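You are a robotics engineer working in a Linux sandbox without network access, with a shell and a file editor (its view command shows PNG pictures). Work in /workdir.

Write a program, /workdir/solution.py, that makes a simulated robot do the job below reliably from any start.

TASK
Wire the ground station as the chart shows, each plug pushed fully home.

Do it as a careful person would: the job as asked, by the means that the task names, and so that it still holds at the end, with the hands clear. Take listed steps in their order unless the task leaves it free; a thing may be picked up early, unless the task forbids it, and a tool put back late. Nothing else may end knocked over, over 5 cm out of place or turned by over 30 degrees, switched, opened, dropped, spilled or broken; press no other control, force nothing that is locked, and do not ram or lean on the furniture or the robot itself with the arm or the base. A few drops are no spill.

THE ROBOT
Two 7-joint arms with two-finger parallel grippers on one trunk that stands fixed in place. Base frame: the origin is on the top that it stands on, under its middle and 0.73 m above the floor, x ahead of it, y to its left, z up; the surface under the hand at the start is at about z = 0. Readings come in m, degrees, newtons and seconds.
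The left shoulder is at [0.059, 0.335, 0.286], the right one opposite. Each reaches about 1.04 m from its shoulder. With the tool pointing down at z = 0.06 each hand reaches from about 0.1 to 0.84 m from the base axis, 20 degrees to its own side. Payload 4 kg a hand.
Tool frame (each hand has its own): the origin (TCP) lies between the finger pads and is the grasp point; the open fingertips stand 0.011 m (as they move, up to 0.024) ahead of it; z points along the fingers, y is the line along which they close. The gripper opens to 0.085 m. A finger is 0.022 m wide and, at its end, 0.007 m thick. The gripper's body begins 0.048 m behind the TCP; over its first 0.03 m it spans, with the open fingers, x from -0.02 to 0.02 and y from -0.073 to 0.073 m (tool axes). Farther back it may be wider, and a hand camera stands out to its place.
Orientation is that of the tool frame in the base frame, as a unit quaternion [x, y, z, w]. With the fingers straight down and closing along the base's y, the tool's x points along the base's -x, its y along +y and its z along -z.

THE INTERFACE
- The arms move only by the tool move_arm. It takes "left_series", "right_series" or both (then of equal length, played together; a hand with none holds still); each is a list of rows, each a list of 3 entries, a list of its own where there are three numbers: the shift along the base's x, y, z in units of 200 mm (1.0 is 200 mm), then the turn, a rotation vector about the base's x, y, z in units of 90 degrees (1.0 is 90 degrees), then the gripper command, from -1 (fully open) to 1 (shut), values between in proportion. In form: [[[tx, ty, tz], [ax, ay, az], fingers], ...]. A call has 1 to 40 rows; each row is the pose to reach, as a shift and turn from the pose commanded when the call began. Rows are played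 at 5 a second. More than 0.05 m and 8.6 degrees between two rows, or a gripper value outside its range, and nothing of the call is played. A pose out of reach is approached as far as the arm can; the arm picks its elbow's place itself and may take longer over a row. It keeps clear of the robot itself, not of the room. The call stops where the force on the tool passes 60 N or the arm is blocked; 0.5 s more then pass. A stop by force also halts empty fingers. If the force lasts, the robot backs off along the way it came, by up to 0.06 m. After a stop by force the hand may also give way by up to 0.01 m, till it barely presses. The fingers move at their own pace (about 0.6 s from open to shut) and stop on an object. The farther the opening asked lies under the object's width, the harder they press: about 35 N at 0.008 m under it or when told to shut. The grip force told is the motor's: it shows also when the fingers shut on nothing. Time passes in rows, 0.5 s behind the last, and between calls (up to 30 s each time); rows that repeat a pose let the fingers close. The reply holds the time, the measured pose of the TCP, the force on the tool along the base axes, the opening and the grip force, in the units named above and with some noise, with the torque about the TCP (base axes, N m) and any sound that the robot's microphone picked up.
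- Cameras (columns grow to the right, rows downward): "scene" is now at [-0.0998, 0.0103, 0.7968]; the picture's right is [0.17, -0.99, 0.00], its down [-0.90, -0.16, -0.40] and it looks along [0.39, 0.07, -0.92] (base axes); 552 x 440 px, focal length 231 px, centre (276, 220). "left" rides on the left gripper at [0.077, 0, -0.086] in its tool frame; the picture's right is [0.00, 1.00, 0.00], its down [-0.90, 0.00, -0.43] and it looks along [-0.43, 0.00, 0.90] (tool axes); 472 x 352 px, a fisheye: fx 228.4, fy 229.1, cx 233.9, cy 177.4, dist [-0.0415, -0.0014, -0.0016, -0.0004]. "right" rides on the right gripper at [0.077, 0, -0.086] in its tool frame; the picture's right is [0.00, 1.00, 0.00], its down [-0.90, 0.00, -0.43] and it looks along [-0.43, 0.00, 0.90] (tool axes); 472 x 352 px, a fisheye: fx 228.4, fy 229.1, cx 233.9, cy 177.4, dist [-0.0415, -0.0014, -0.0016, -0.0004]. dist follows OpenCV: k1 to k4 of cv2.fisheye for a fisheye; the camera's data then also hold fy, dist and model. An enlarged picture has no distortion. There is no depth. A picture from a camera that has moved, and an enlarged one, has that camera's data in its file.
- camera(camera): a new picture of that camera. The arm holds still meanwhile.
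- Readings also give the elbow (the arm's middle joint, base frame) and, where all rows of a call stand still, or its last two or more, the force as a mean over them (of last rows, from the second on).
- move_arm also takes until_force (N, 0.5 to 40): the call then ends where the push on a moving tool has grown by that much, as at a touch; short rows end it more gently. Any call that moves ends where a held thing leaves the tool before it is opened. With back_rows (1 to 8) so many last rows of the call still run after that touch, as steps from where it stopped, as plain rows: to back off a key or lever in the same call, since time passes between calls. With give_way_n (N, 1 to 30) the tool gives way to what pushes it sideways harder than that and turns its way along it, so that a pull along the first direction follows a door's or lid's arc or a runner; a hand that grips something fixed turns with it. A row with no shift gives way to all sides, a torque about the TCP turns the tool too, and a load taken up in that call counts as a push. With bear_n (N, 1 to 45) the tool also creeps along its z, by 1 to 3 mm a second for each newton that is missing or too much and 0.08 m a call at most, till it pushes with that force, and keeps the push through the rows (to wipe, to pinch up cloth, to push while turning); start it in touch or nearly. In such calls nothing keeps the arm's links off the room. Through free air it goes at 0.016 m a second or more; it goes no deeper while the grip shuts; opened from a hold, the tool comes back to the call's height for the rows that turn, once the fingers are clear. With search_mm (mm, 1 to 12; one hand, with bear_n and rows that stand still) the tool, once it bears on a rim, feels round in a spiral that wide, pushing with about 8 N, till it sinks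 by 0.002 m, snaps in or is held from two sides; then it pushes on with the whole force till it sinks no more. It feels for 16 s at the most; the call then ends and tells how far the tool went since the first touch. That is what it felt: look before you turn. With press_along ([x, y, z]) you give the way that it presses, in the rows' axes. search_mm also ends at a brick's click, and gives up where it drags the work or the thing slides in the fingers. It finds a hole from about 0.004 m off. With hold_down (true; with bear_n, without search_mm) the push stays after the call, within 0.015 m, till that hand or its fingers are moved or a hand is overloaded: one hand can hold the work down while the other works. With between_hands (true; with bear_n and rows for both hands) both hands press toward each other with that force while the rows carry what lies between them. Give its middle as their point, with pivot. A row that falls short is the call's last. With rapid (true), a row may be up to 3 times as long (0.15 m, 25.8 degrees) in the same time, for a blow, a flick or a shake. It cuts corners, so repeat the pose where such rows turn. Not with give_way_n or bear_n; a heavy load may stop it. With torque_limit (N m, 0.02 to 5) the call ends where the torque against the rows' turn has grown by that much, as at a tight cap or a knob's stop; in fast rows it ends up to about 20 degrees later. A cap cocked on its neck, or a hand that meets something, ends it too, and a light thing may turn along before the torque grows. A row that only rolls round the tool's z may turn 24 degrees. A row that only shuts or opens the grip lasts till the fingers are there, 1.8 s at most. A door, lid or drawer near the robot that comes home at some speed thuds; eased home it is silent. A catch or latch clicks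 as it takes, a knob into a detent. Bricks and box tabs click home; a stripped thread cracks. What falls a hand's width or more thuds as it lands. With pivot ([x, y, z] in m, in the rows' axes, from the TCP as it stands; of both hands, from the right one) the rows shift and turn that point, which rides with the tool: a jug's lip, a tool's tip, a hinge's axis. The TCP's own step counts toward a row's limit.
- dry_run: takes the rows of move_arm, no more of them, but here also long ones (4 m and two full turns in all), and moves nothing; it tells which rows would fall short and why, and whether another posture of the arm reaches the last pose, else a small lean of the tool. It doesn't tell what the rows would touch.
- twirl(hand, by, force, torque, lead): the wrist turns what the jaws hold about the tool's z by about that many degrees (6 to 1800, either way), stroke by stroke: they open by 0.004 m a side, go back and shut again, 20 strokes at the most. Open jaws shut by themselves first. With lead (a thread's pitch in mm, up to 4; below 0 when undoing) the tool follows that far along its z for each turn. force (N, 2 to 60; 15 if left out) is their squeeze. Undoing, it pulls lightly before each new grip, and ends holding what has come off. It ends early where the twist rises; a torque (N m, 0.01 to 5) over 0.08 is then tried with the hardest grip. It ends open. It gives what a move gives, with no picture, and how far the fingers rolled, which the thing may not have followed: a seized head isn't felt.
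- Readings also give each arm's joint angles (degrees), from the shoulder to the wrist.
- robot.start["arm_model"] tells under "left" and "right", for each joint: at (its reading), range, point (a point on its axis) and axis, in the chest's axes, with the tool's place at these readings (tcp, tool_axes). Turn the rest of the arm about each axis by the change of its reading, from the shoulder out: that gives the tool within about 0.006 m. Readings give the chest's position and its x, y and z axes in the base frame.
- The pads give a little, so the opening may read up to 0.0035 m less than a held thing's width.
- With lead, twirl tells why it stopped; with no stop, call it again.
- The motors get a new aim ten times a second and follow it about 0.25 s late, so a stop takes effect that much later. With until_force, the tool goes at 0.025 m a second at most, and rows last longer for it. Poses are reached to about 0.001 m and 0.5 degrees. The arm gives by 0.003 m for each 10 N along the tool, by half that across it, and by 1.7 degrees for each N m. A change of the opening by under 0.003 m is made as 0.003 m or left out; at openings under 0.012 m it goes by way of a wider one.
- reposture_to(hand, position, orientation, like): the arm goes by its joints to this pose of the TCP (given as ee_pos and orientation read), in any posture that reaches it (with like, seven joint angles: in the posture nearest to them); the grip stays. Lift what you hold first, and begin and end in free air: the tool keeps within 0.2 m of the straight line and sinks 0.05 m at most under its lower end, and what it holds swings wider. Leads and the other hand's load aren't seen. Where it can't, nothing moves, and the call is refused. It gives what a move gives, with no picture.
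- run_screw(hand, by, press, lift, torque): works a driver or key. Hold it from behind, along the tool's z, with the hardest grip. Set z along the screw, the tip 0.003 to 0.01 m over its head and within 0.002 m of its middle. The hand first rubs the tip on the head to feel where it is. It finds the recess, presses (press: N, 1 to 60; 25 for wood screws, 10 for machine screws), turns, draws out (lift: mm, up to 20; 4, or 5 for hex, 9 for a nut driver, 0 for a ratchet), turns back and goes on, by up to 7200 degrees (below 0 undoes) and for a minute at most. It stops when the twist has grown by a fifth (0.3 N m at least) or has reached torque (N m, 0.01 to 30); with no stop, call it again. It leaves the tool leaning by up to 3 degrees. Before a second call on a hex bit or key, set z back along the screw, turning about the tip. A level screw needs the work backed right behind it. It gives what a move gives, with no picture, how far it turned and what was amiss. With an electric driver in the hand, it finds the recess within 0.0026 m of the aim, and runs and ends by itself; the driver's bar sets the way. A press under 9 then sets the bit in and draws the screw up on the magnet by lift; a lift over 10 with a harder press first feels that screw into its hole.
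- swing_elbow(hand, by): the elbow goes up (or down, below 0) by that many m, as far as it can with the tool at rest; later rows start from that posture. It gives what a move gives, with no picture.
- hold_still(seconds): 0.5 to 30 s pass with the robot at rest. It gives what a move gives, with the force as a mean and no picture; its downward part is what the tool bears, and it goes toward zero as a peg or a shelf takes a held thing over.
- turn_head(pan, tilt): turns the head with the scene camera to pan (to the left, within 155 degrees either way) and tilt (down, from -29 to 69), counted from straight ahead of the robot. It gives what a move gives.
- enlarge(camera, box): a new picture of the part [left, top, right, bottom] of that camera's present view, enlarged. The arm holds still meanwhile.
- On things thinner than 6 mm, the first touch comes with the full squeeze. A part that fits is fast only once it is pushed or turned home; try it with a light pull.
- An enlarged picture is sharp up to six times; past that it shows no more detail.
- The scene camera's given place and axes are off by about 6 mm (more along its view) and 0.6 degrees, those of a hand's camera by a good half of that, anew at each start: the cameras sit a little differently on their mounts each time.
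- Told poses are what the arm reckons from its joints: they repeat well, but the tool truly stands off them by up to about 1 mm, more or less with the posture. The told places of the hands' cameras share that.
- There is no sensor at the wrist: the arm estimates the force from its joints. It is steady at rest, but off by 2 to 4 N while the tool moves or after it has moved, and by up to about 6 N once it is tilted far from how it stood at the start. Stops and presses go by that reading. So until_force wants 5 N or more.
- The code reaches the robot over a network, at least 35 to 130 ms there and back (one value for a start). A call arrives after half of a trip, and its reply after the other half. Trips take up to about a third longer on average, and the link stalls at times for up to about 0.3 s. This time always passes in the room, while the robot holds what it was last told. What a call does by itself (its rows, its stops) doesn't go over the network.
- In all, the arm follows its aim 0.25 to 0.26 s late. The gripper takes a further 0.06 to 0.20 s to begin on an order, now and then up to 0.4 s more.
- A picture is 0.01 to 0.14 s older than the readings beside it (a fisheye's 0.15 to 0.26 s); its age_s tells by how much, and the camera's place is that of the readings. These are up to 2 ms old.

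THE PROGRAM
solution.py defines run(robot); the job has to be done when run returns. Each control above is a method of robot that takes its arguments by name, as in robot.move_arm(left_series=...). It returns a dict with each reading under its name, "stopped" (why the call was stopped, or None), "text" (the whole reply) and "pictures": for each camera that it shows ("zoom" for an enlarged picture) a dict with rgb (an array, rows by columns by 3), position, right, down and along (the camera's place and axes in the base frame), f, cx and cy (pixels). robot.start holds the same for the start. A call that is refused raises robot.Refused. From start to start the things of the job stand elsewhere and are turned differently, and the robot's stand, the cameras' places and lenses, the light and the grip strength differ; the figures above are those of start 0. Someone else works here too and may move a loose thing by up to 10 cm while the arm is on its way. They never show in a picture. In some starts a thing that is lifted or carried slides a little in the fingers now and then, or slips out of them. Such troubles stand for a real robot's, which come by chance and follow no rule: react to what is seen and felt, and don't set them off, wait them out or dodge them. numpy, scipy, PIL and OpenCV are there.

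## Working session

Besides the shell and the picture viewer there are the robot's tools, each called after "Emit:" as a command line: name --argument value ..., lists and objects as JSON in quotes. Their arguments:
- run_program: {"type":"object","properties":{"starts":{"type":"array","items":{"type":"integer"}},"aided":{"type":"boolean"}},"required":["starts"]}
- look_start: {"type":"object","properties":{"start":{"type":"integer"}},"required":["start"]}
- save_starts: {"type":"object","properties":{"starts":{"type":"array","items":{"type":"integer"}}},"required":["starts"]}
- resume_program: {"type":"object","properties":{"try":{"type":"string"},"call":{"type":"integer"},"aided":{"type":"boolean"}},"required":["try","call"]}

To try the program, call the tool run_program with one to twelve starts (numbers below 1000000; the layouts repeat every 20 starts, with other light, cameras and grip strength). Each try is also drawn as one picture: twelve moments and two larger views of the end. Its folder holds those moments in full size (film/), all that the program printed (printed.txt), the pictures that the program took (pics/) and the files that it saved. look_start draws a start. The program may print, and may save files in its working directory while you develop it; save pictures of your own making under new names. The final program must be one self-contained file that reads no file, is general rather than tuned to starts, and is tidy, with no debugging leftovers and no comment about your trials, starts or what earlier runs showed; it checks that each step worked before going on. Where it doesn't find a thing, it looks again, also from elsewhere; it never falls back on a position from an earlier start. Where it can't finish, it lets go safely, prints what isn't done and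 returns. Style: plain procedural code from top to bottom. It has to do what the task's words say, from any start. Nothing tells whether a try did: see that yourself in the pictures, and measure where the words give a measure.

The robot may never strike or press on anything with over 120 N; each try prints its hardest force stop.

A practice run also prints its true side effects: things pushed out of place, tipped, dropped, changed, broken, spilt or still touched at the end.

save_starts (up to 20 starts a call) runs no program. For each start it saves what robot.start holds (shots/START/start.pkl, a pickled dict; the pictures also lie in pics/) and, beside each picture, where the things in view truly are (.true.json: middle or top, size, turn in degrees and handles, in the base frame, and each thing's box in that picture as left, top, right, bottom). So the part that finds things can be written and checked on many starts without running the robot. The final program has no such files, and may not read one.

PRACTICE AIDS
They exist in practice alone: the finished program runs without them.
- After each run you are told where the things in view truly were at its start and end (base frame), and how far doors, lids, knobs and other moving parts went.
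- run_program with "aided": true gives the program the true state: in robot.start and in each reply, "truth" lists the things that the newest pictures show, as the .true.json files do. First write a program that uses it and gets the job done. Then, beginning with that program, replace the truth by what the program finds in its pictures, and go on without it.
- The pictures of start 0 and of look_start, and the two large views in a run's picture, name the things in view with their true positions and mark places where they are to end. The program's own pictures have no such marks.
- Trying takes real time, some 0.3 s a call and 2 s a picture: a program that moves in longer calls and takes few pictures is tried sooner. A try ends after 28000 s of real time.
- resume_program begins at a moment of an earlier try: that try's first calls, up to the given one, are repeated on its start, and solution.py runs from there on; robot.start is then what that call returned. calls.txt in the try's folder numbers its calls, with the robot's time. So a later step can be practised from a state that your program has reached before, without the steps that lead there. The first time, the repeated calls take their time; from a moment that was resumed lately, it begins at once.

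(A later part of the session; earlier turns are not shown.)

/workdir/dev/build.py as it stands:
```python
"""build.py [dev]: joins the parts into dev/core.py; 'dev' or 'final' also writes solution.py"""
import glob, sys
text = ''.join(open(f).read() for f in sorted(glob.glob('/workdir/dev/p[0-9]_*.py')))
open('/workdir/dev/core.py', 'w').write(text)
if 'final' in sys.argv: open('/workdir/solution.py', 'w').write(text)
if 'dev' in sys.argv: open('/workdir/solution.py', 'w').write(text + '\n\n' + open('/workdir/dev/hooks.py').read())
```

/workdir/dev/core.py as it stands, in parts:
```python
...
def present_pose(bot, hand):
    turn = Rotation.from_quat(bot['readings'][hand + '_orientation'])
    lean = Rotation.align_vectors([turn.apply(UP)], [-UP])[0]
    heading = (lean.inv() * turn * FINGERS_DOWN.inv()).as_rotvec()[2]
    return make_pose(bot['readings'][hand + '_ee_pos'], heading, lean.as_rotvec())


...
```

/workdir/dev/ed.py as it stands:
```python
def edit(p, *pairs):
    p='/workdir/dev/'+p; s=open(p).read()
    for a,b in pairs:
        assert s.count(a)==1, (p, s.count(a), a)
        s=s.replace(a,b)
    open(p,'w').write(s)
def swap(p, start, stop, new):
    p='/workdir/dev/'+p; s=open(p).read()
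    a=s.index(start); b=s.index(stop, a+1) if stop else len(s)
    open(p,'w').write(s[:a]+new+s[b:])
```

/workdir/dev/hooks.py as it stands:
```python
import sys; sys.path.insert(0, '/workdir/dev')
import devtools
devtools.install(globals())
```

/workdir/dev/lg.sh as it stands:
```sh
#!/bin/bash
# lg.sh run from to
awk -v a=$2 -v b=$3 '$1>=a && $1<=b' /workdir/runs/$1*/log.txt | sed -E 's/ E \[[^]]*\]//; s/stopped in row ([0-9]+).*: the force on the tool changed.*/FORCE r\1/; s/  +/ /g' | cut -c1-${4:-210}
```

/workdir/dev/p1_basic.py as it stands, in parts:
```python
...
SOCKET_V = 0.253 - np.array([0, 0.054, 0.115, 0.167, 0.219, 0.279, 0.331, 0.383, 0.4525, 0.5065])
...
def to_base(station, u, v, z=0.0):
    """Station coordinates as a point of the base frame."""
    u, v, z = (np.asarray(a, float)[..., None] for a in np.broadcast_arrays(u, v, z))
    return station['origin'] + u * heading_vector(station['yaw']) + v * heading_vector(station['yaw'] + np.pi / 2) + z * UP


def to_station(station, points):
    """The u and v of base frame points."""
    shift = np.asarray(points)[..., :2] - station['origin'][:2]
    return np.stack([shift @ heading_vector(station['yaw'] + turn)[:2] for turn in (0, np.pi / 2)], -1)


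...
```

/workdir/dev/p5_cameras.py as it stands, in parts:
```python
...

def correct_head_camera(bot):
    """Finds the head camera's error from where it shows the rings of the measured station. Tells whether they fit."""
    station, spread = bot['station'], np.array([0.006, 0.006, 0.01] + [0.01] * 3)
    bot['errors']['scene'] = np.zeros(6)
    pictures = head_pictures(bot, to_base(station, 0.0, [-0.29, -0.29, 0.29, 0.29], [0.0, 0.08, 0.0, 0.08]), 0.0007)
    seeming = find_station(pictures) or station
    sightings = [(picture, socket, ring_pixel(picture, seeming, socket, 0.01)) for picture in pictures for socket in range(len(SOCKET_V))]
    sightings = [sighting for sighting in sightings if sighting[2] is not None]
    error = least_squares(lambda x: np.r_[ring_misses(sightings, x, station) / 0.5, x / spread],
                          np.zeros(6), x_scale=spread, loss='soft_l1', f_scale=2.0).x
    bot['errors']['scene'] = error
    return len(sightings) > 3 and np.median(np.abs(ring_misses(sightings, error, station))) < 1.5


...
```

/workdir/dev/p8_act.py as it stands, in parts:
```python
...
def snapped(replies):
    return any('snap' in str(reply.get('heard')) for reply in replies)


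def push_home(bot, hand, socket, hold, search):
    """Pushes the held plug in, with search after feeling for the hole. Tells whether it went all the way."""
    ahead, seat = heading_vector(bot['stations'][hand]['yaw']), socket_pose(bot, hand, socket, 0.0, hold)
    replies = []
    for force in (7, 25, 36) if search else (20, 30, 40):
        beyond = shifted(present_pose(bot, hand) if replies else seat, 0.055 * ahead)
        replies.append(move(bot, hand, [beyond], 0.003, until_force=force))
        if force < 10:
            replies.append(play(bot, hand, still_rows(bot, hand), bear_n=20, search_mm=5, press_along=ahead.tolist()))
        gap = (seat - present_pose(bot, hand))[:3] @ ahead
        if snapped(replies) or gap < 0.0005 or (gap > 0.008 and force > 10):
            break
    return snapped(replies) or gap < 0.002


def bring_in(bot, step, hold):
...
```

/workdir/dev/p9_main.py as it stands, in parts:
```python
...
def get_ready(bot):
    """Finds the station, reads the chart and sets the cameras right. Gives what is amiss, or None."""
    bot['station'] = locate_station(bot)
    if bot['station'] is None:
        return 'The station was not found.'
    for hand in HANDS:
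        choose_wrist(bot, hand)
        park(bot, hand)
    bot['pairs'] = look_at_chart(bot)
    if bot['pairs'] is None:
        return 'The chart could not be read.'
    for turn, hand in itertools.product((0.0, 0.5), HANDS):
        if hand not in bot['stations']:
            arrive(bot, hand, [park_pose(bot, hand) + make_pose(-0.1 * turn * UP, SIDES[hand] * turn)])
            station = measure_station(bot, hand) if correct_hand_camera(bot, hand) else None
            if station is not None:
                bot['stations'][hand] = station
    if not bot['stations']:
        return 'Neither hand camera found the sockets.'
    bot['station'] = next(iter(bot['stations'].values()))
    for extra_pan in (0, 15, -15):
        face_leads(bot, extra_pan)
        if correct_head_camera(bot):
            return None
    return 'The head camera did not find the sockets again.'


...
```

```bash
cd /workdir && dev/sum.sh 018; dev/lg.sh 018_start128 280 352 190 | grep -v "> [lr] [0-9]* \[0.34[01]" | sed -E 's/ J \[[^]]*\]//' | head -90
```

```text
== 018_start105: 13 steps,  364 585.9 real time 853
take_ 70:RrL13>7 90:Rl>3 111:YrL25~ 128:Yl>8 149:Yl>4 170:Rl>0 191:Rr>6 lay_a FAIL 210:Rl>6 231:Yl>1 252:Ylbody6~ 270:Yl>2 291:Rr>9 312:Rl>5
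== 018_start120: 10 steps,  264 489.4 real time 676
63:Rr>7 79:Rl>3 95:Rl>0 111:Rr>6 127:Yr>8 144:Yl>4 161:Rr>9 178:Rl>5 195:Yl>2 214:Yr>1
== 018_start121: 15 steps,  323 598.9 real time 860
63:Rl>0 79:Rrpin26~ 92:Rr>6 108:Yr>8 124:Ylbody-16~ 137:Yl>4 153:Rl>3 FAIL 164:Rl>3 181:Rr>7 198:Yr>2 217:Yl>1 234:Rr>5 251:Rrbody12~ FAIL 262:Rrpin26~ 275:Rr>9
== 018_start123: 12 steps,  354 539.3 real time 788
take_ 74:RrL13>7 94:RlL13>3 115:Rl>0 136:Rlpin26~ 154:Rl>6 175:Yl>8 196:Yl>4 217:Yl>1 240:Yr~ 257:Yl>2 279:Rr>9 300:Rl>5
== 018_start126: 13 steps,  372 559.5 real time 838
take_ 76:YlL13>1 97:Yl~ 115:Yl>2 136:Rl>6 157:Rl>0 179:Rr>7 199:Rlbody18~ 217:Rlcord-35~ 235:Rl>3 256:Yl>4 277:Yr>8 297:Rr>9 318:Rl>5
== 018_start127: 16 steps,  342 637.3 real time 835
63:RlL25~ 77:RlL7>0 93:Rrpin26~ 106:Rr~ 119:Rrcord-119~ 132:Rr>6 148:Rr>9 plugs 168:Rl>5 184:Yl>4 take_ 204:Yrbody6~ 217:Yr>8 233:Rl>7 249:Rrbody12~ 263:Rl>3 279:Yl>2 295:Yr>1
== 018_start128: 20 steps,  396 725.0 real time 1038
64:RrL25~ 77:Rl>0 93:Rr>6 109:Yr>8 125:Yl>4 141:Rl>3 158:Rr>7 174:Rr>9 191:Rlcord-95~ 204:Rlbody12~ 217:Rlbody6~ 230:Rl>5 247:Yl>1 264:Yr>2 search lay_a FAIL 290:Yl>2 FAIL 301:Yl>2 FAIL 313:Yr>2 FAIL 324:Yr>2 FAIL 335:Ylcord-35~ 348:Yl>2
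== 018_start131: 11 steps,  328 525.6 real time 804
take_ 70:RlL19~ 87:Rl>0 108:Rl>6 129:Yl>4 150:Yl>8 171:Rl>3 192:Rl>7 213:Rl>9 234:Rl>5 255:Yl>1 276:Yl>2
== 018_start132: 12 steps,  293 529.2 real time 727
63:YlL13~ 76:Yl>4 92:Yr>8 search 113:Rl>0 129:Rr>6 146:Rl>3 162:Rr>7 178:Yl>1 194:Yr>2 search 216:Rl>5 233:Rl~ 246:Rl>9
== 018_start135: 17 steps,  437 681.3 real time 971
take_ 70:RlL19~ 87:RrL25~ 104:YlL19~ 121:Rl>0 142:Rl>6 163:Yl>8 184:Yl>4 lay_a FAIL 204:YlL7~ 222:Yl>4 243:Rl>3 264:Rr>7 lay_a FAIL 283:Rl>7 304:Rl>5 325:Rr>9 345:Yl>1 366:Yr~ 383:Yl>2
== 018_start139: 13 steps,  311 571.0 real time 846
63:RlL25~ 76:Ylpin26~ 89:YrL25~ 103:RrL7>6 119:Rl>0 135:Yl>4 151:Yr>8 search 175:Rr>7 192:Rl>3 208:Yl>1 224:Yr>2 search 248:Rr>5 264:Rl>9
== 018_start145: 12 steps,  343 520.2 real time 777
take_ 70:YrL25~ 87:RrL13>7 107:Rl>3 128:Yl>8 149:Yl>4 170:Rl>0 191:Rr>6 211:Yl>1 232:Yrbody6~ 249:Yl>2 270:Rr>9 291:Rl>5
 280 530.1 > r 20 {'until_force': 36} [0.4508, 0.1479, 0.0648] F [-1.0, -2.3, 1.7] w 0.0121 FORCE r9
 280 530.1 = False
 281 532.5 > r 8 [0.4191, 0.1487, 0.0627] F [-0.5, -1.7, 0.8] w 0.0121 6.0s
 281 532.5 lay_aside []
 282 540.0 > r 12 {'until_force': 12} [0.3595, 0.1681, 0.0443] F [-0.2, -3.0, 0.0] w 0.0121 18.4s
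 283 541.6 > r 5 {'until_force': 8} [0.3587, 0.1681, 0.0288] F [1.3, -2.2, 1.0] w 0.0121 5.0s
 284 543.0 > r 3 [0.3589, 0.1691, 0.0289] F [-0.2, -1.8, 1.1] w 0.0257 3.6s
 285 544.4 > r 4 [0.3595, 0.1683, 0.0844] F [1.6, -2.1, 1.1] w 0.0248 3.2s
 285 544.4 = False
 289 551.5 LOOK R S5(-1.0,0.62) S9(-1.0,0.62) | R S0(-1.0,0.66) S6(-1.0,0.61) | R S3(2.9,0.56) S7(-1.0,0.66) | Y S8(2.9,0.62) S4(2.9,0.55) | Y (-115,128,35;0.66) S1(0.0,0.62) 9s
 290 551.5 STEP Y (-115,128,35;0.66) left tips 4.5 open 21 lean 0 run body-6 to 2 cost 0.10 1.0s
 290 551.5 take []
 291 558.0 > l 18 [0.3509, 0.1329, 0.0842] F [-0.6, 1.2, 2.1] w 0.0207 2.0s
 292 558.0 SIGHT l d [2.6 1.9] turn -1 score 0.76
 293 559.7 > l 3 [0.3542, 0.1359, 0.0446] F [-0.3, -0.4, 2.5] w 0.0207 1.2s
 294 561.3 > l 5 {'until_force': 8} [0.355, 0.1358, 0.0287] F [-1.7, 0.6, 2.8] w 0.0207 3.1s
 295 562.7 > l 3 [0.355, 0.1357, 0.0287] F [-2.0, 0.4, 2.7] w 0.0168 3.2s
 296 564.1 > l 3 [0.355, 0.1358, 0.0287] F [-1.9, 0.6, 2.7] w 0.0213 2.4s
 297 565.4 > l 4 [0.3551, 0.1357, 0.0844] F [-1.9, 0.2, 1.5] w 0.0213 2.1s
 297 565.4 = False
 300 569.2 LOOK R S5(-1.0,0.62) S9(-1.0,0.61) | R S0(-1.0,0.67) S6(-1.0,0.61) | R S7(-1.0,0.66) S3(2.9,0.55) | Y S8(1.9,0.62) S4(2.9,0.54) | Y (-116,127,35;0.67) S1(0.0,0.62) 5s
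 301 569.2 STEP Y (-116,127,35;0.67) left tips 4.5 open 21 lean 0 run body-6 to 2 cost 1.06 1.1s
 301 569.2 take []
 302 575.9 > l 18 [0.3513, 0.132, 0.0837] F [-1.5, 0.8, 1.8] w 0.0213 2.6s
 303 575.9 SIGHT l d [2.4 2.2] turn 0 score 0.76
 304 577.5 > l 3 [0.3533, 0.1347, 0.045] F [-1.6, 0.9, 1.8] w 0.0213 1.2s
 305 579.3 > l 6 {'until_force': 8} [0.3529, 0.135, 0.029] F [-1.0, -0.3, 2.1] w 0.0213 3.0s
 306 580.7 > l 3 [0.3529, 0.135, 0.029] F [-1.2, -0.6, 2.0] w 0.0168 3.6s
 307 582.1 > l 3 [0.3529, 0.135, 0.0291] F [-1.1, -0.4, 2.1] w 0.0213 2.4s
 308 583.5 > l 4 [0.3528, 0.1346, 0.0841] F [-1.6, 0.7, 1.0] w 0.0213 2.2s
 308 583.5 = False
 312 588.6 LOOK R S5(-1.0,0.62) S9(-1.0,0.61) | R S0(-1.0,0.66) S6(-1.0,0.61) | R S3(2.9,0.56) S7(-1.0,0.66) | Y S8(1.9,0.62) S4(2.9,0.55) | Y (-118,126,36;0.64) S1(0.0,0.61) 5s
 313 588.6 STEP Y (-118,126,36;0.64) right tips 4.5 open 21 lean 0 run body-6 to 2 cost 1.84 0.9s
 313 588.6 take []
 314 596.5 > r 25 [0.3493, 0.132, 0.0842] F [-2.8, -2.7, 0.8] w 0.0207 2.8s
 315 596.5 SIGHT r d [2.3 4.3] turn 0 score 0.78
 316 598.1 > r 3 [0.3507, 0.1353, 0.0446] F [1.0, -0.8, 0.6] w 0.0207 1.2s
 317 599.7 > r 5 {'until_force': 8} [0.3509, 0.1357, 0.0291] F [0.4, -1.0, 0.7] w 0.0207 3.2s
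 318 601.1 > r 3 [0.351, 0.1357, 0.0293] F [0.4, -1.4, 0.9] w 0.0168 2.5s
 319 602.9 > r 3 [0.351, 0.1357, 0.0293] F [0.3, -1.2, 0.7] w 0.0213 3.2s
 320 604.3 > r 4 [0.3517, 0.1355, 0.084] F [0.0, -3.5, 0.4] w 0.0213 2.7s
 320 604.3 = False
 323 609.5 LOOK R S9(-1.0,0.61) S5(-1.0,0.62) | R S0(-1.0,0.65) S6(-1.0,0.61) | R S7(-1.0,0.66) S3(2.9,0.55) | Y S8(2.9,0.63) S4(2.9,0.54) | Y S1(0.0,0.61) (-119,128,38;0.70) 5s
 324 609.5 STEP Y (-119,128,38;0.70) right tips 1.8 open 21 lean 0 run body-6 to 2 cost 2.05 1.0s
 324 609.5 take []
 325 617.4 > r 25 [0.3479, 0.1333, 0.0817] F [0.2, -2.5, -0.5] w 0.0213 2.7s
 326 617.4 SIGHT r d [2.1 3.2] turn -1 score 0.79
 327 619.0 > r 3 [0.3497, 0.1368, 0.0422] F [-0.4, -2.2, 0.2] w 0.0213 1.3s
 328 620.8 > r 6 {'until_force': 8} [0.3502, 0.1367, 0.0269] F [0.0, -2.0, 2.8] w 0.0213 3.2s
 329 622.2 > r 3 [0.3508, 0.1362, 0.0272] F [2.0, -3.6, 3.1] w 0.0168 2.3s
 330 623.6 > r 3 [0.3504, 0.137, 0.0273] F [-0.3, -2.5, 2.6] w 0.0213 2.4s
 331 625.0 > r 4 [0.3498, 0.1362, 0.0809] F [1.6, -2.8, -2.0] w 0.0213 2.2s
 331 625.0 = False
 334 630.2 LOOK R S5(-1.0,0.61) S9(-1.0,0.61) | R S0(-1.0,0.66) S6(-1.0,0.61) | R S3(2.9,0.55) S7(-1.0,0.66) | Y S8(1.0,0.62) S4(2.9,0.54) | Y S1(0.0,0.61) (-119,128,38;0.73) 6s
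 335 630.2 STEP Y (-119,128,38;0.73) left tips 0.8 open 14 lean 0 run cord-35 to [-181. 103.] cost 1.16 1.9s
 335 630.2 take []
 336 637.4 > l 18 [0.33, 0.1117, 0.0804] F [0.1, 1.9, 2.1] w 0.0145 2.3s
 338 638.6 > l 3 [0.3287, 0.1112, 0.0408] F [-0.8, 0.2, 2.2] w 0.0145 1.2s
 339 640.2 > l 5 {'until_force': 8} [0.3285, 0.1116, 0.0257] F [-0.5, 0.1, 1.1] w 0.0145 1.6s
 340 641.8 > l 3 [0.3286, 0.1116, 0.0256] F [-0.3, 0.1, 2.7] w 0.002 2.5s
 340 641.8 = True
 340 641.8 shift []
 341 644.8 > l 4 {'until_force': 12} [0.291, 0.1111, 0.0432] F [-0.1, 0.8, 2.4] w 0.002 4.8s
 342 646.6 > l 6 {'until_force': 8} [0.2902, 0.1115, 0.027] F [-0.2, 0.7, 1.8] w 0.002 2.4s
 343 648.0 > l 3 [0.2904, 0.1115, 0.027] F [0.7, 0.6, 1.9] w 0.018 2.2s
 344 649.4 > l 4 [0.2895, 0.1113, 0.0823] F [-0.4, -0.2, 1.2] w 0.018 1.7s
 347 653.4 LOOK R S9(-1.0,0.61) S5(-1.0,0.62) | R S0(-1.0,0.67) S6(-1.0,0.60) | R S3(2.9,0.56) S7(-1.0,0.66) | Y S8(2.9,0.62) S4(2.9,0.54) | Y S1(0.0,0.62) (-182,128,97;0.81) 5s
 348 653.4 STEP Y (-182,128,97;0.81) left tips 1.8 open 21 lean 0 run body-6 to 2 cost 0.00 1.2s
 348 653.4 take []
 349 660.4 > l 18 [0.2898, 0.1303, 0.081] F [-1.9, -0.8, 2.9] w 0.0207 2.3s
 350 660.4 SIGHT l d [2. 3.1] turn -3 score 0.85
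 351 662.0 > l 3 [0.2913, 0.1344, 0.0425] F [-0.9, 1.9, 2.4] w 0.0207 0.9s
 352 663.8 > l 6 {'until_force': 8} [0.2915, 0.1349, 0.0261] F [-0.1, 0.0, 1.9] w 0.0207 1.0s
```

```bash
cd /workdir/dev && python - <<'E'
from ed import *
edit('p5_cameras.py', ('''def correct_head_camera(bot):''', '''def correct_sideways(bot, hand, shift):
    """Moves a hand's camera, and the station as found with it, that far toward the station's left."""
    station = bot['stations'][hand]
    bot['stations'][hand] = dict(station, origin=to_base(station, 0.0, shift))
    bot['errors'][hand][0] += shift


def pool_stations(bot):
    """Takes the middle of what the hands have found as the station, and evens out their sideways errors."""
    bot['station'] = {key: np.mean([station[key] for station in bot['stations'].values()], 0) for key in ('origin', 'yaw')}
    for hand, station in list(bot['stations'].items()):
        correct_sideways(bot, hand, to_station(station, bot['station']['origin'])[1])


def correct_head_camera(bot):'''))
edit('p9_main.py', ("""    bot['station'] = next(iter(bot['stations'].values()))
""", """    pool_stations(bot)
"""))
edit('p8_act.py', ("""            break
    return snapped(replies) or gap < 0.002
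""", """            break
    if snapped(replies):
        aside = to_station(bot['stations'][hand], present_pose(bot, hand)[:3])[1] - SOCKET_V[socket]
        correct_sideways(bot, hand, 0.5 * np.clip(aside, -0.002, 0.002))
    return snapped(replies) or gap < 0.002
"""), ('''    """Pushes the held plug in, with search after feeling for the hole. Tells whether it went all the way."""
''', '''    """Pushes the held plug in, with search after feeling for the hole. Tells whether it went all the way.

    Where a plug snaps in, the hand learns how far to the side it has aimed.
    """
'''))
E
cat p2_chart.py p3_leads.py p6_survey.py
```

```text
# ---------------------------------------------------------------- the chart

def pairings(items):
    """Every way to group the items in twos."""
    if not items:
        yield []
    for k in range(1, len(items)):
        for rest in pairings(items[1:k] + items[k + 1:]):
            yield [(items[0], items[k])] + rest


def chart_plane(station, step):
    """A grid over the leaning plane behind the station in which the chart stands."""
    height, v = np.meshgrid(np.arange(0.33, 0.0, -step), np.arange(0.36, -0.36, -step), indexing='ij')
    return to_base(station, 0.085 + 0.56 * height, v, 0.83 * height)


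def chart_terminals(maps):
    """The ten dots of the chart from left to right, as column and row, or None."""
    dots = []
    for colour in (RED, YELLOW):
        mask = cv2.morphologyEx((maps[colour] > 0.4).astype(np.uint8), cv2.MORPH_OPEN, disc(2.6))
        _, _, stats, centres = cv2.connectedComponentsWithStats(mask)
        dots += [(*centre, colour) for centre, area in zip(centres[1:], stats[1:, 4]) if area < 160]
    dots = np.array(sorted(dots)).reshape(-1, 3)
    for a, b in itertools.combinations(dots, 2):
        if b[0] - a[0] > 200:
            off_line = np.abs(dots[:, 1] - np.interp(dots[:, 0], [a[0], b[0]], [a[1], b[1]]))
            row = dots[(off_line < 4) & (dots[:, 0] >= a[0]) & (dots[:, 0] <= b[0])]
            if tuple(row[:, 2]) == SOCKET_COLOURS:
                return row[:, :2]
    return None


def read_chart(pictures, station):
    """The pairs of sockets that the chart's U-shaped lines join, or None."""
    rgb = resample(pictures, chart_plane(station, 0.001))[0]
    terminals = chart_terminals(colour_maps(rgb))
    if terminals is None:
        return None
    on_paper = cv2.GaussianBlur(rgb, (0, 0), 0.8) / (cv2.medianBlur(rgb.astype(np.uint8), 21) + 1.0)
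    ink = [cv2.dilate(ramp(on_paper[..., c] - on_paper[..., c + 1], 0.08, 0.2), disc(2.5)) for c in (RED, YELLOW)]
    along = unit(terminals[-1] - terminals[0])
    depths = np.arange(16, 150, 2)[:, None, None]
    share = np.linspace(0, 1, 40)[:, None]

    def inked(colour, starts, ends):
        points = starts + (ends - starts) * share
        return ndimage.map_coordinates(ink[colour], [points[..., 1], points[..., 0]], order=1).mean(-1)

    best, best_score = None, 0.0
    for shear in np.arange(-0.12, 0.121, 0.015):
        down = np.array([-along[1], along[0]]) + shear * along
        scores = {}
        for i, j in itertools.combinations(range(len(terminals)), 2):
            colour = SOCKET_COLOURS[i]
            if SOCKET_COLOURS[j] == colour:
                a, b = terminals[i] + depths * down, terminals[j] + depths * down
                legs = np.minimum(inked(colour, terminals[i], a), inked(colour, terminals[j], b))
                overshoot = np.maximum(inked(colour, a + 7 * down, a + 15 * down), inked(colour, b + 7 * down, b + 15 * down))
                scores[i, j] = np.max(np.minimum(legs, inked(colour, a, b)) - 0.5 * overshoot)
        pairs = []
        for colour in (RED, YELLOW):
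            sockets = [i for i, c in enumerate(SOCKET_COLOURS) if c == colour]
            pairs += max(pairings(sockets), key=lambda group: sum(scores[pair] for pair in group))
        score = min(scores[pair] for pair in pairs)
        if score > max(best_score, 0.6):
            best, best_score = sorted(pairs), score
    return best


# ---------------------------------------------------------------- plugs and cords in a picture

def top_view(pictures, corner, yaw, shape, step):
    """The pictures redrawn on the table, with yaw pointing up from the far left corner's place."""
    axes = -np.array([heading_vector(yaw), heading_vector(yaw + np.pi / 2)])
    points = corner + step * np.moveaxis(np.indices(shape), 0, -1) @ axes
    rgb, seen = resample(pictures, points)
    maps = colour_maps(rgb)
    light = cv2.GaussianBlur(rgb.max(-1), (0, 0), 0.6)
    around = cv2.blur(light, (int(0.03 / step),) * 2)
    return {'points': points, 'axes': axes, 'step': step, 'eye': np.array(pictures[0]['position']), 'rgb': rgb,
            'seen': seen, 'maps': maps, 'dark': (1 - ramp(light / (around + 1), 0.45, 0.8)) * (1 - maps.max(0)) * seen}


def view_place(view, points):
    """Row and column at which a top view shows base frame points."""
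    corner, eye = view['points'][0, 0], view['eye']
    flat = eye + (points - eye) * ((corner[2] - eye[2]) / (points[..., 2:] - eye[2]))
    return (flat - corner) @ view['axes'].T / view['step']


def view_values(view, layer, points):
    place = view_place(view, np.asarray(points, float))
    return ndimage.map_coordinates(layer, [place[..., 0].ravel(), place[..., 1].ravel()], order=1).reshape(place.shape[:-1])


def plug_parts(eye, points, centre, turn):
    """What the rays from the eye through the points meet: 1 the body, 2 the boot, 3 the cord, else 0."""
    origin, rays = turn.inv().apply(eye - centre), (points - eye) @ turn.as_matrix() + 1e-9
    parts, nearest = np.zeros(points.shape[:-1], int), np.full(points.shape[:-1], np.inf)
    for part, back, front, side in ((1, -BODY_END, BODY_END, 0.0056), (2, -0.018, -BODY_END, 0.0042),
                                    (2, BOOT_END, -0.018, 0.003), (3, -0.03, BOOT_END, 0.0018)):
        a, b = (np.array([back, -side, -side]) - origin) / rays, (np.array([front, side, side]) - origin) / rays
        enter, leave = np.minimum(a, b).max(-1), np.maximum(a, b).min(-1)
        hit = (enter < leave) & (enter < nearest)
        parts[hit], nearest[hit] = part, enter[hit]
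    return parts


def fit_plug(view, colour, centre, headings, slack):
    """The best match of a plug's outline within slack of the centre, as a plug with its score."""
    half, spare = int(0.034 / view['step']), int(slack / view['step'])
    place = np.round(view_place(view, centre)).astype(int)
    window = np.moveaxis(np.indices((2 * half + 1,) * 2) - half + place[:, None, None], 0, -1)
    points = view['points'][0, 0] + view['step'] * window @ view['axes']
    tint, dark = (cv2.getRectSubPix(layer.astype(np.float32), (2 * (half + spare) + 1,) * 2, place[::-1].astype(float))
                  for layer in (view['maps'][colour], view['dark']))
    best = {'score': -np.inf}
    for heading in headings:
        parts = plug_parts(view['eye'], points, centre, Rotation.from_euler('z', heading))
        body, boot, cord = ((parts == part).astype(np.float32) for part in (1, 2, 3))
        rim = cv2.dilate(body, disc(0.003 / view['step'])) * (parts == 0)
        weights = (0.75 * body / body.sum() + 0.1 * cord / cord.sum() - 0.3 * boot / boot.sum() - 0.45 * rim / rim.sum())
        scores = (cv2.matchTemplate(tint, weights.astype(np.float32), cv2.TM_CCORR)
                  + cv2.matchTemplate(dark, 0.15 * boot / boot.sum(), cv2.TM_CCORR))
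        at = np.unravel_index(scores.argmax(), scores.shape)
        if scores[at] > best['score']:
            scale = (view['eye'][2] - centre[2]) / (view['eye'][2] - points[0, 0, 2])
            best = {'score': float(scores[at]), 'colour': colour, 'heading': wrap(heading), 'socket': None,
                    'centre': centre + scale * view['step'] * (np.array(at) - spare) @ view['axes']}
    return best


def loose_plugs(view, allowed, least=0.5):
    """The plugs that lie on the allowed part of a top view, the clearest first."""
    found = []
    for colour in (RED, YELLOW):
        mask = ((view['maps'][colour] > 0.45) & allowed).astype(np.uint8)
        thickness = cv2.GaussianBlur(cv2.distanceTransform(mask, cv2.DIST_L2, 5), (0, 0), 0.002 / view['step']) * view['step']
        while thickness.max() > 0.0031 and len(found) < 60:
            at = np.unravel_index(thickness.argmax(), thickness.shape)
            ray = view['points'][at] - view['eye']
            centre = view['eye'] + ray * (BODY_SIDE - view['eye'][2]) / ray[2]
            plug = fit_plug(view, colour, centre, np.radians(np.arange(0, 360, 15)), 0.009)
            if plug['score'] > least - 0.15:
                plug = fit_plug(view, colour, plug['centre'], plug['heading'] + np.radians(np.arange(-10, 11, 2)), 0.003)
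            found.append(plug)
            cv2.circle(thickness, (int(at[1]), int(at[0])), int(0.01 / view['step']), 0, -1)
    plugs = []
    for plug in sorted(found, key=lambda p: -p['score']):
        if plug['score'] > least and not any(overlap(plug, other) for other in plugs):
            plugs.append(plug)
    return plugs


def overlap(plug, other):
    along, across, _ = Rotation.from_euler('z', -other['heading']).apply(plug['centre'] - other['centre'])
    return plug['colour'] == other['colour'] and abs(along) < 0.021 and abs(across) < 0.009


def boot_of(plug):
    return plug['centre'] + BOOT_END * heading_vector(plug['heading'])


def cord_height(plug, run):
    """How high a cord hangs at that distance from the plug's boot."""
    return 0.003 + (plug['centre'][2] - 0.003) * np.cos(np.pi / 2 * np.minimum(run / 0.13, 1)) ** 2


def follow_cord(view, plug, others, step=0.006, width=350):
    """Beam search along a plug's cord. Gives cost and path to each of the others, and the best path of all."""
    own, covering = view['maps'][plug['colour']], view['maps'][1 - plug['colour']]
    layer = np.maximum(np.minimum(1.15 * cv2.GaussianBlur(own, (0, 0), 1.0), 1), 0.6 * np.maximum(covering, ~view['seen']))
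    bends = np.radians([-30, -22, -16, -11, -7, -4, -2, 0, 2, 4, 7, 11, 16, 22, 30])
    angle = plug['heading'] + np.pi + np.radians(np.arange(-12, 13, 6))
    paths, cost, bend = np.tile(boot_of(plug), (len(angle), 1, 1)), np.zeros(len(angle)), np.zeros(len(angle))
    joins, open_path = [(np.inf, None)] * len(others), None
    for count in range(1, int((CORD_LENGTH + 0.05) / step)):
        parent, turn = np.repeat(np.arange(len(cost)), len(bends)), np.tile(bends, len(cost))
        angle, last = angle[parent] + turn, paths[parent, -1]
        rise = cord_height(plug, count * step) - cord_height(plug, (count - 1) * step)
        point = last + np.sqrt(step ** 2 - rise ** 2) * np.stack([np.cos(angle), np.sin(angle), 0 * angle], -1) + rise * UP
        support = view_values(view, layer, np.stack([point, (point + last) / 2])).mean(0)
        cost = cost[parent] + 2 * (1 - support) ** 2 + (turn / 0.5) ** 2 + ((turn - bend[parent]) / 0.3) ** 2
        order = np.argsort(cost)
        cells = np.round(np.column_stack([point[order, :2] / 0.0015, angle[order] / 0.09])).astype(np.int64)
        keep = order[np.sort(np.unique(cells @ [1, 4096, 4096 ** 2], return_index=True)[1])[:width]]
        paths = np.concatenate([paths[parent[keep]], point[keep, None]], 1)
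        angle, cost, bend = angle[keep], cost[keep], turn[keep]
        if count == int(CORD_LENGTH / step):
            open_path = paths[0]
        for k, other in enumerate(others):
            gap = (view_place(view, boot_of(other)) - view_place(view, paths[:, -1])) * view['step'] @ view['axes']
            along, across, _ = Rotation.from_euler('z', -other['heading']).apply(gap).T
            loose = plug['socket'] is None and other['socket'] is None
            stretch = (count * step + along - CORD_LENGTH) / (0.008 if loose else 0.016)
            total = (cost + (across / 0.003) ** 2 + (np.maximum(np.abs(along) - step / 2, 0) / 0.002) ** 2
                     + (wrap(angle - other['heading']) / 0.4) ** 2 + 4 * np.log1p(stretch ** 2 / 4)
                     + 2 * np.maximum(CORD_LENGTH / step - count, 0) ** 0.5)
            if total.min() < joins[k][0]:
                joins[k] = (total.min(), np.vstack([paths[total.argmin()], boot_of(other)]))
    return joins, open_path


# ---------------------------------------------------------------- which plugs belong together
# A lead is the list of its two plugs. Each plug has the nearer half of the cord as its path, from the boot on.
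# A plug that is out of sight is guessed from the cord and has a score of 0.

def other_end(lead, plug):
    return lead[lead[0] is plug]


def sockets_of(plugs):
    return tuple(sorted(plug['socket'] for plug in plugs if plug['socket'] is not None))


def all_plugs(leads):
    return [plug for lead in leads for plug in lead]


def filled_sockets(bot):
    return set(sockets_of(all_plugs(bot['leads'])))


def seated_plug(station, socket):
    """A plug that is home in that socket."""
    return {'centre': to_base(station, -BODY_END, SOCKET_V[socket], SOCKET_Z), 'heading': station['yaw'],
            'colour': SOCKET_COLOURS[socket], 'socket': socket}


def seated_plugs(view, station):
    plugs = []
    for socket, colour in enumerate(SOCKET_COLOURS):
        plug = fit_plug(view, colour, seated_plug(station, socket)['centre'], [station['yaw']], 0.007)
        if plug['score'] > 0.45:
            plugs.append(dict(plug, socket=socket))
    return plugs


def bulky_things(view):
    """Where a top view shows something red or yellow that is too big for a plug."""
    mask = (view['maps'].max(0) > 0.3).astype(np.uint8)
    return cv2.dilate(cv2.morphologyEx(mask, cv2.MORPH_OPEN, disc(0.016 / view['step'])), disc(0.012 / view['step'])) > 0


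def further_plugs(view, station, known, least):
    """The plugs on the table that a top view shows besides the known ones."""
    u, v = np.moveaxis(to_station(station, view['points']), -1, 0)
    on_table = ((u < -0.003) | (np.abs(v) > STATION_HALF)) & (np.abs(v) < STATION_HALF + 0.11) & ~bulky_things(view)
    return [plug for plug in loose_plugs(view, on_table, least)
            if all(np.linalg.norm(view_place(view, plug['centre']) - view_place(view, other['centre'])) * view['step'] > 0.014
                   for other in known if other['colour'] == plug['colour'])]


def pointing_as_before(view, plug, leads):
    """The plug, turned round if one lay there the other way before and the view hardly speaks against that."""
    for before in all_plugs(leads):
        if (before['score'] and before['colour'] == plug['colour'] and np.linalg.norm(before['centre'] - plug['centre']) < 0.025
                and np.cos(before['heading'] - plug['heading']) < -0.7):
            reverse = fit_plug(view, plug['colour'], plug['centre'], plug['heading'] + np.radians(np.arange(168, 193, 4)), 0.006)
            return reverse if reverse['score'] > plug['score'] - 0.1 else plug
    return plug


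def match_cost(before, plug, plugs):
    """How unlikely it is that a lead's end, as it was before, is now this one of the plugs or, for None, unseen."""
    if before is not None and before['socket'] in sockets_of(plugs):
        return -20 if plug is not None and plug['socket'] == before['socket'] else 60
    if plug is None:
        return 8
    doubt = -20 if plug['socket'] is not None else 5 - 25 * ramp(plug['score'], 0.45, 0.65)
    if before is None:
        return doubt
    way = np.linalg.norm(plug['centre'] - before['centre']) + 0.02 * abs(wrap(plug['heading'] - before['heading']))
    return doubt + min(5 * ramp(way, 0.004, 0.02) + way / 0.03, 12)


def best_matching(costs):
    """One cell of each lead's table, with the least sum and no index used twice but the last, which means unseen."""
    choices = {frozenset(): (0.0, [])}
    for table in costs:
        grown = {}
        for (used, (cost, cells)), cell in itertools.product(choices.items(), np.ndindex(table.shape)):
            taken = (used | set(cell)) - {len(table) - 1}
            if not used & set(cell) and cost + table[cell] < grown.get(taken, (np.inf,))[0]:
                grown[taken] = (cost + table[cell], cells + [cell])
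        choices = grown
    return min(choices.values())[1]


def whole_lead(view, first, second, path):
    """The lead of two plugs, its path raised along the rays of sight to where it hangs from the second."""
    heights = np.maximum(path[:, 2], cord_height(second, np.linspace(CORD_LENGTH, 0, len(path))))
    rays = path - view['eye']
    path = view['eye'] + rays * ((heights - view['eye'][2]) / rays[:, 2])[:, None]
    return [dict(first, path=path[:len(path) // 2]), dict(second, path=path[len(path) // 2:][::-1])]


def guessed_end(plug, path):
    heading = np.arctan2(*(path[-1] - path[-3])[1::-1])
    centre = (path[-1] - BOOT_END * heading_vector(heading)) * [1, 1, 0] + BODY_SIDE * UP
    return dict(plug, centre=centre, heading=heading, socket=None, score=0.0)


def join_plugs(view, plugs, earlier):
    """Sorts the plugs of one colour into leads, by their cords and by where the earlier leads' ends were."""
    joins, open_paths = zip(*(follow_cord(view, plug, plugs) for plug in plugs))
    one_way = np.array([[min(cost, 99) for cost, _ in row] for row in joins])
    links = np.minimum((one_way + one_way.T) / 2, np.minimum(one_way, one_way.T) + 4)
    table = np.pad(10 * links / (links + 8) + np.diag([np.inf] * len(plugs)), (0, 1))
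    costs = [table + np.add.outer(*([match_cost(end, plug, plugs) for plug in plugs + [None]] for end in lead)) for lead in earlier]
    leads = []
    for i, j in map(sorted, best_matching(costs)):
        if j < len(plugs) and links[i, j] < 14:
            i, j = min((i, j), (j, i), key=lambda way: one_way[way])
            leads.append(whole_lead(view, plugs[i], plugs[j], joins[i][j][1]))
        elif j < len(plugs):
            leads.append([dict(plugs[k], path=open_paths[k][:len(open_paths[k]) // 2]) for k in (i, j)])
        elif i < len(plugs):
            leads.append(whole_lead(view, plugs[i], guessed_end(plugs[i], open_paths[i]), open_paths[i]))
    return leads


def sort_into_leads(view, plugs, earlier):
    leads = []
    for colour in (RED, YELLOW):
        count = SOCKET_COLOURS.count(colour)
        group = [plug for plug in plugs if plug['colour'] == colour][:count + 2]
        known = [lead for lead in earlier if lead[0]['colour'] == colour]
        if group:
            leads += join_plugs(view, group, known + [[None, None]] * (count // 2 - len(known)))
    return leads
```

```bash
cd /workdir && python dev/build.py dev && cat > dev/lint.py <<'E'
import ast, sys, collections, builtins
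src=open('/workdir/dev/core.py').read(); t=ast.parse(src)
loads=collections.Counter(n.id for n in ast.walk(t) if isinstance(n,ast.Name) and isinstance(n.ctx,ast.Load))
top=set()
for n in t.body:
    if isinstance(n,ast.FunctionDef): top.add(n.name)
    elif isinstance(n,ast.Assign): top|={x.id for tg in n.targets for x in ast.walk(tg) if isinstance(x,ast.Name)}
    elif isinstance(n,(ast.Import,ast.ImportFrom)): top|={a.asname or a.name for a in n.names}
print('unused top', [x for x in top if not loads[x]])
for f in t.body:
    if isinstance(f,ast.FunctionDef):
        st={n.id for n in ast.walk(f) if isinstance(n,ast.Name) and isinstance(n.ctx,ast.Store)}|{a.arg for n in ast.walk(f) if isinstance(n,ast.arguments) for a in n.args+([n.kwarg] if n.kwarg else [])}|{n.name for n in ast.walk(f) if isinstance(n,(ast.FunctionDef,ast.ExceptHandler)) and n is not f and n.name}
        ld={n.id for n in ast.walk(f) if isinstance(n,ast.Name) and isinstance(n.ctx,ast.Load)}
        if st-ld-{'_'}: print(f.name,'unused',st-ld-{'_'})
        if ld-st-top-set(dir(builtins)): print(f.name,'undefined',ld-st-top-set(dir(builtins)))
        if st&top: print(f.name,'shadows',st&top)
L=src.split('\n'); print(len(L),'lines;',{w:sum(len(l)>w for l in L) for w in (120,125,130,135,140)})
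E
python dev/lint.py
```

```text
unused top []
to_station shadows {'shift'}
resample shadows {'take'}
fit_station unused {'middle'}
cord_height shadows {'run'}
shifted shadows {'shift'}
correct_hand_camera shadows {'shift'}
correct_sideways shadows {'shift'}
pushing_cost shadows {'shift'}
shifting_steps shadows {'shift'}
1618 lines; {120: 54, 125: 33, 130: 17, 135: 6, 140: 0}
```

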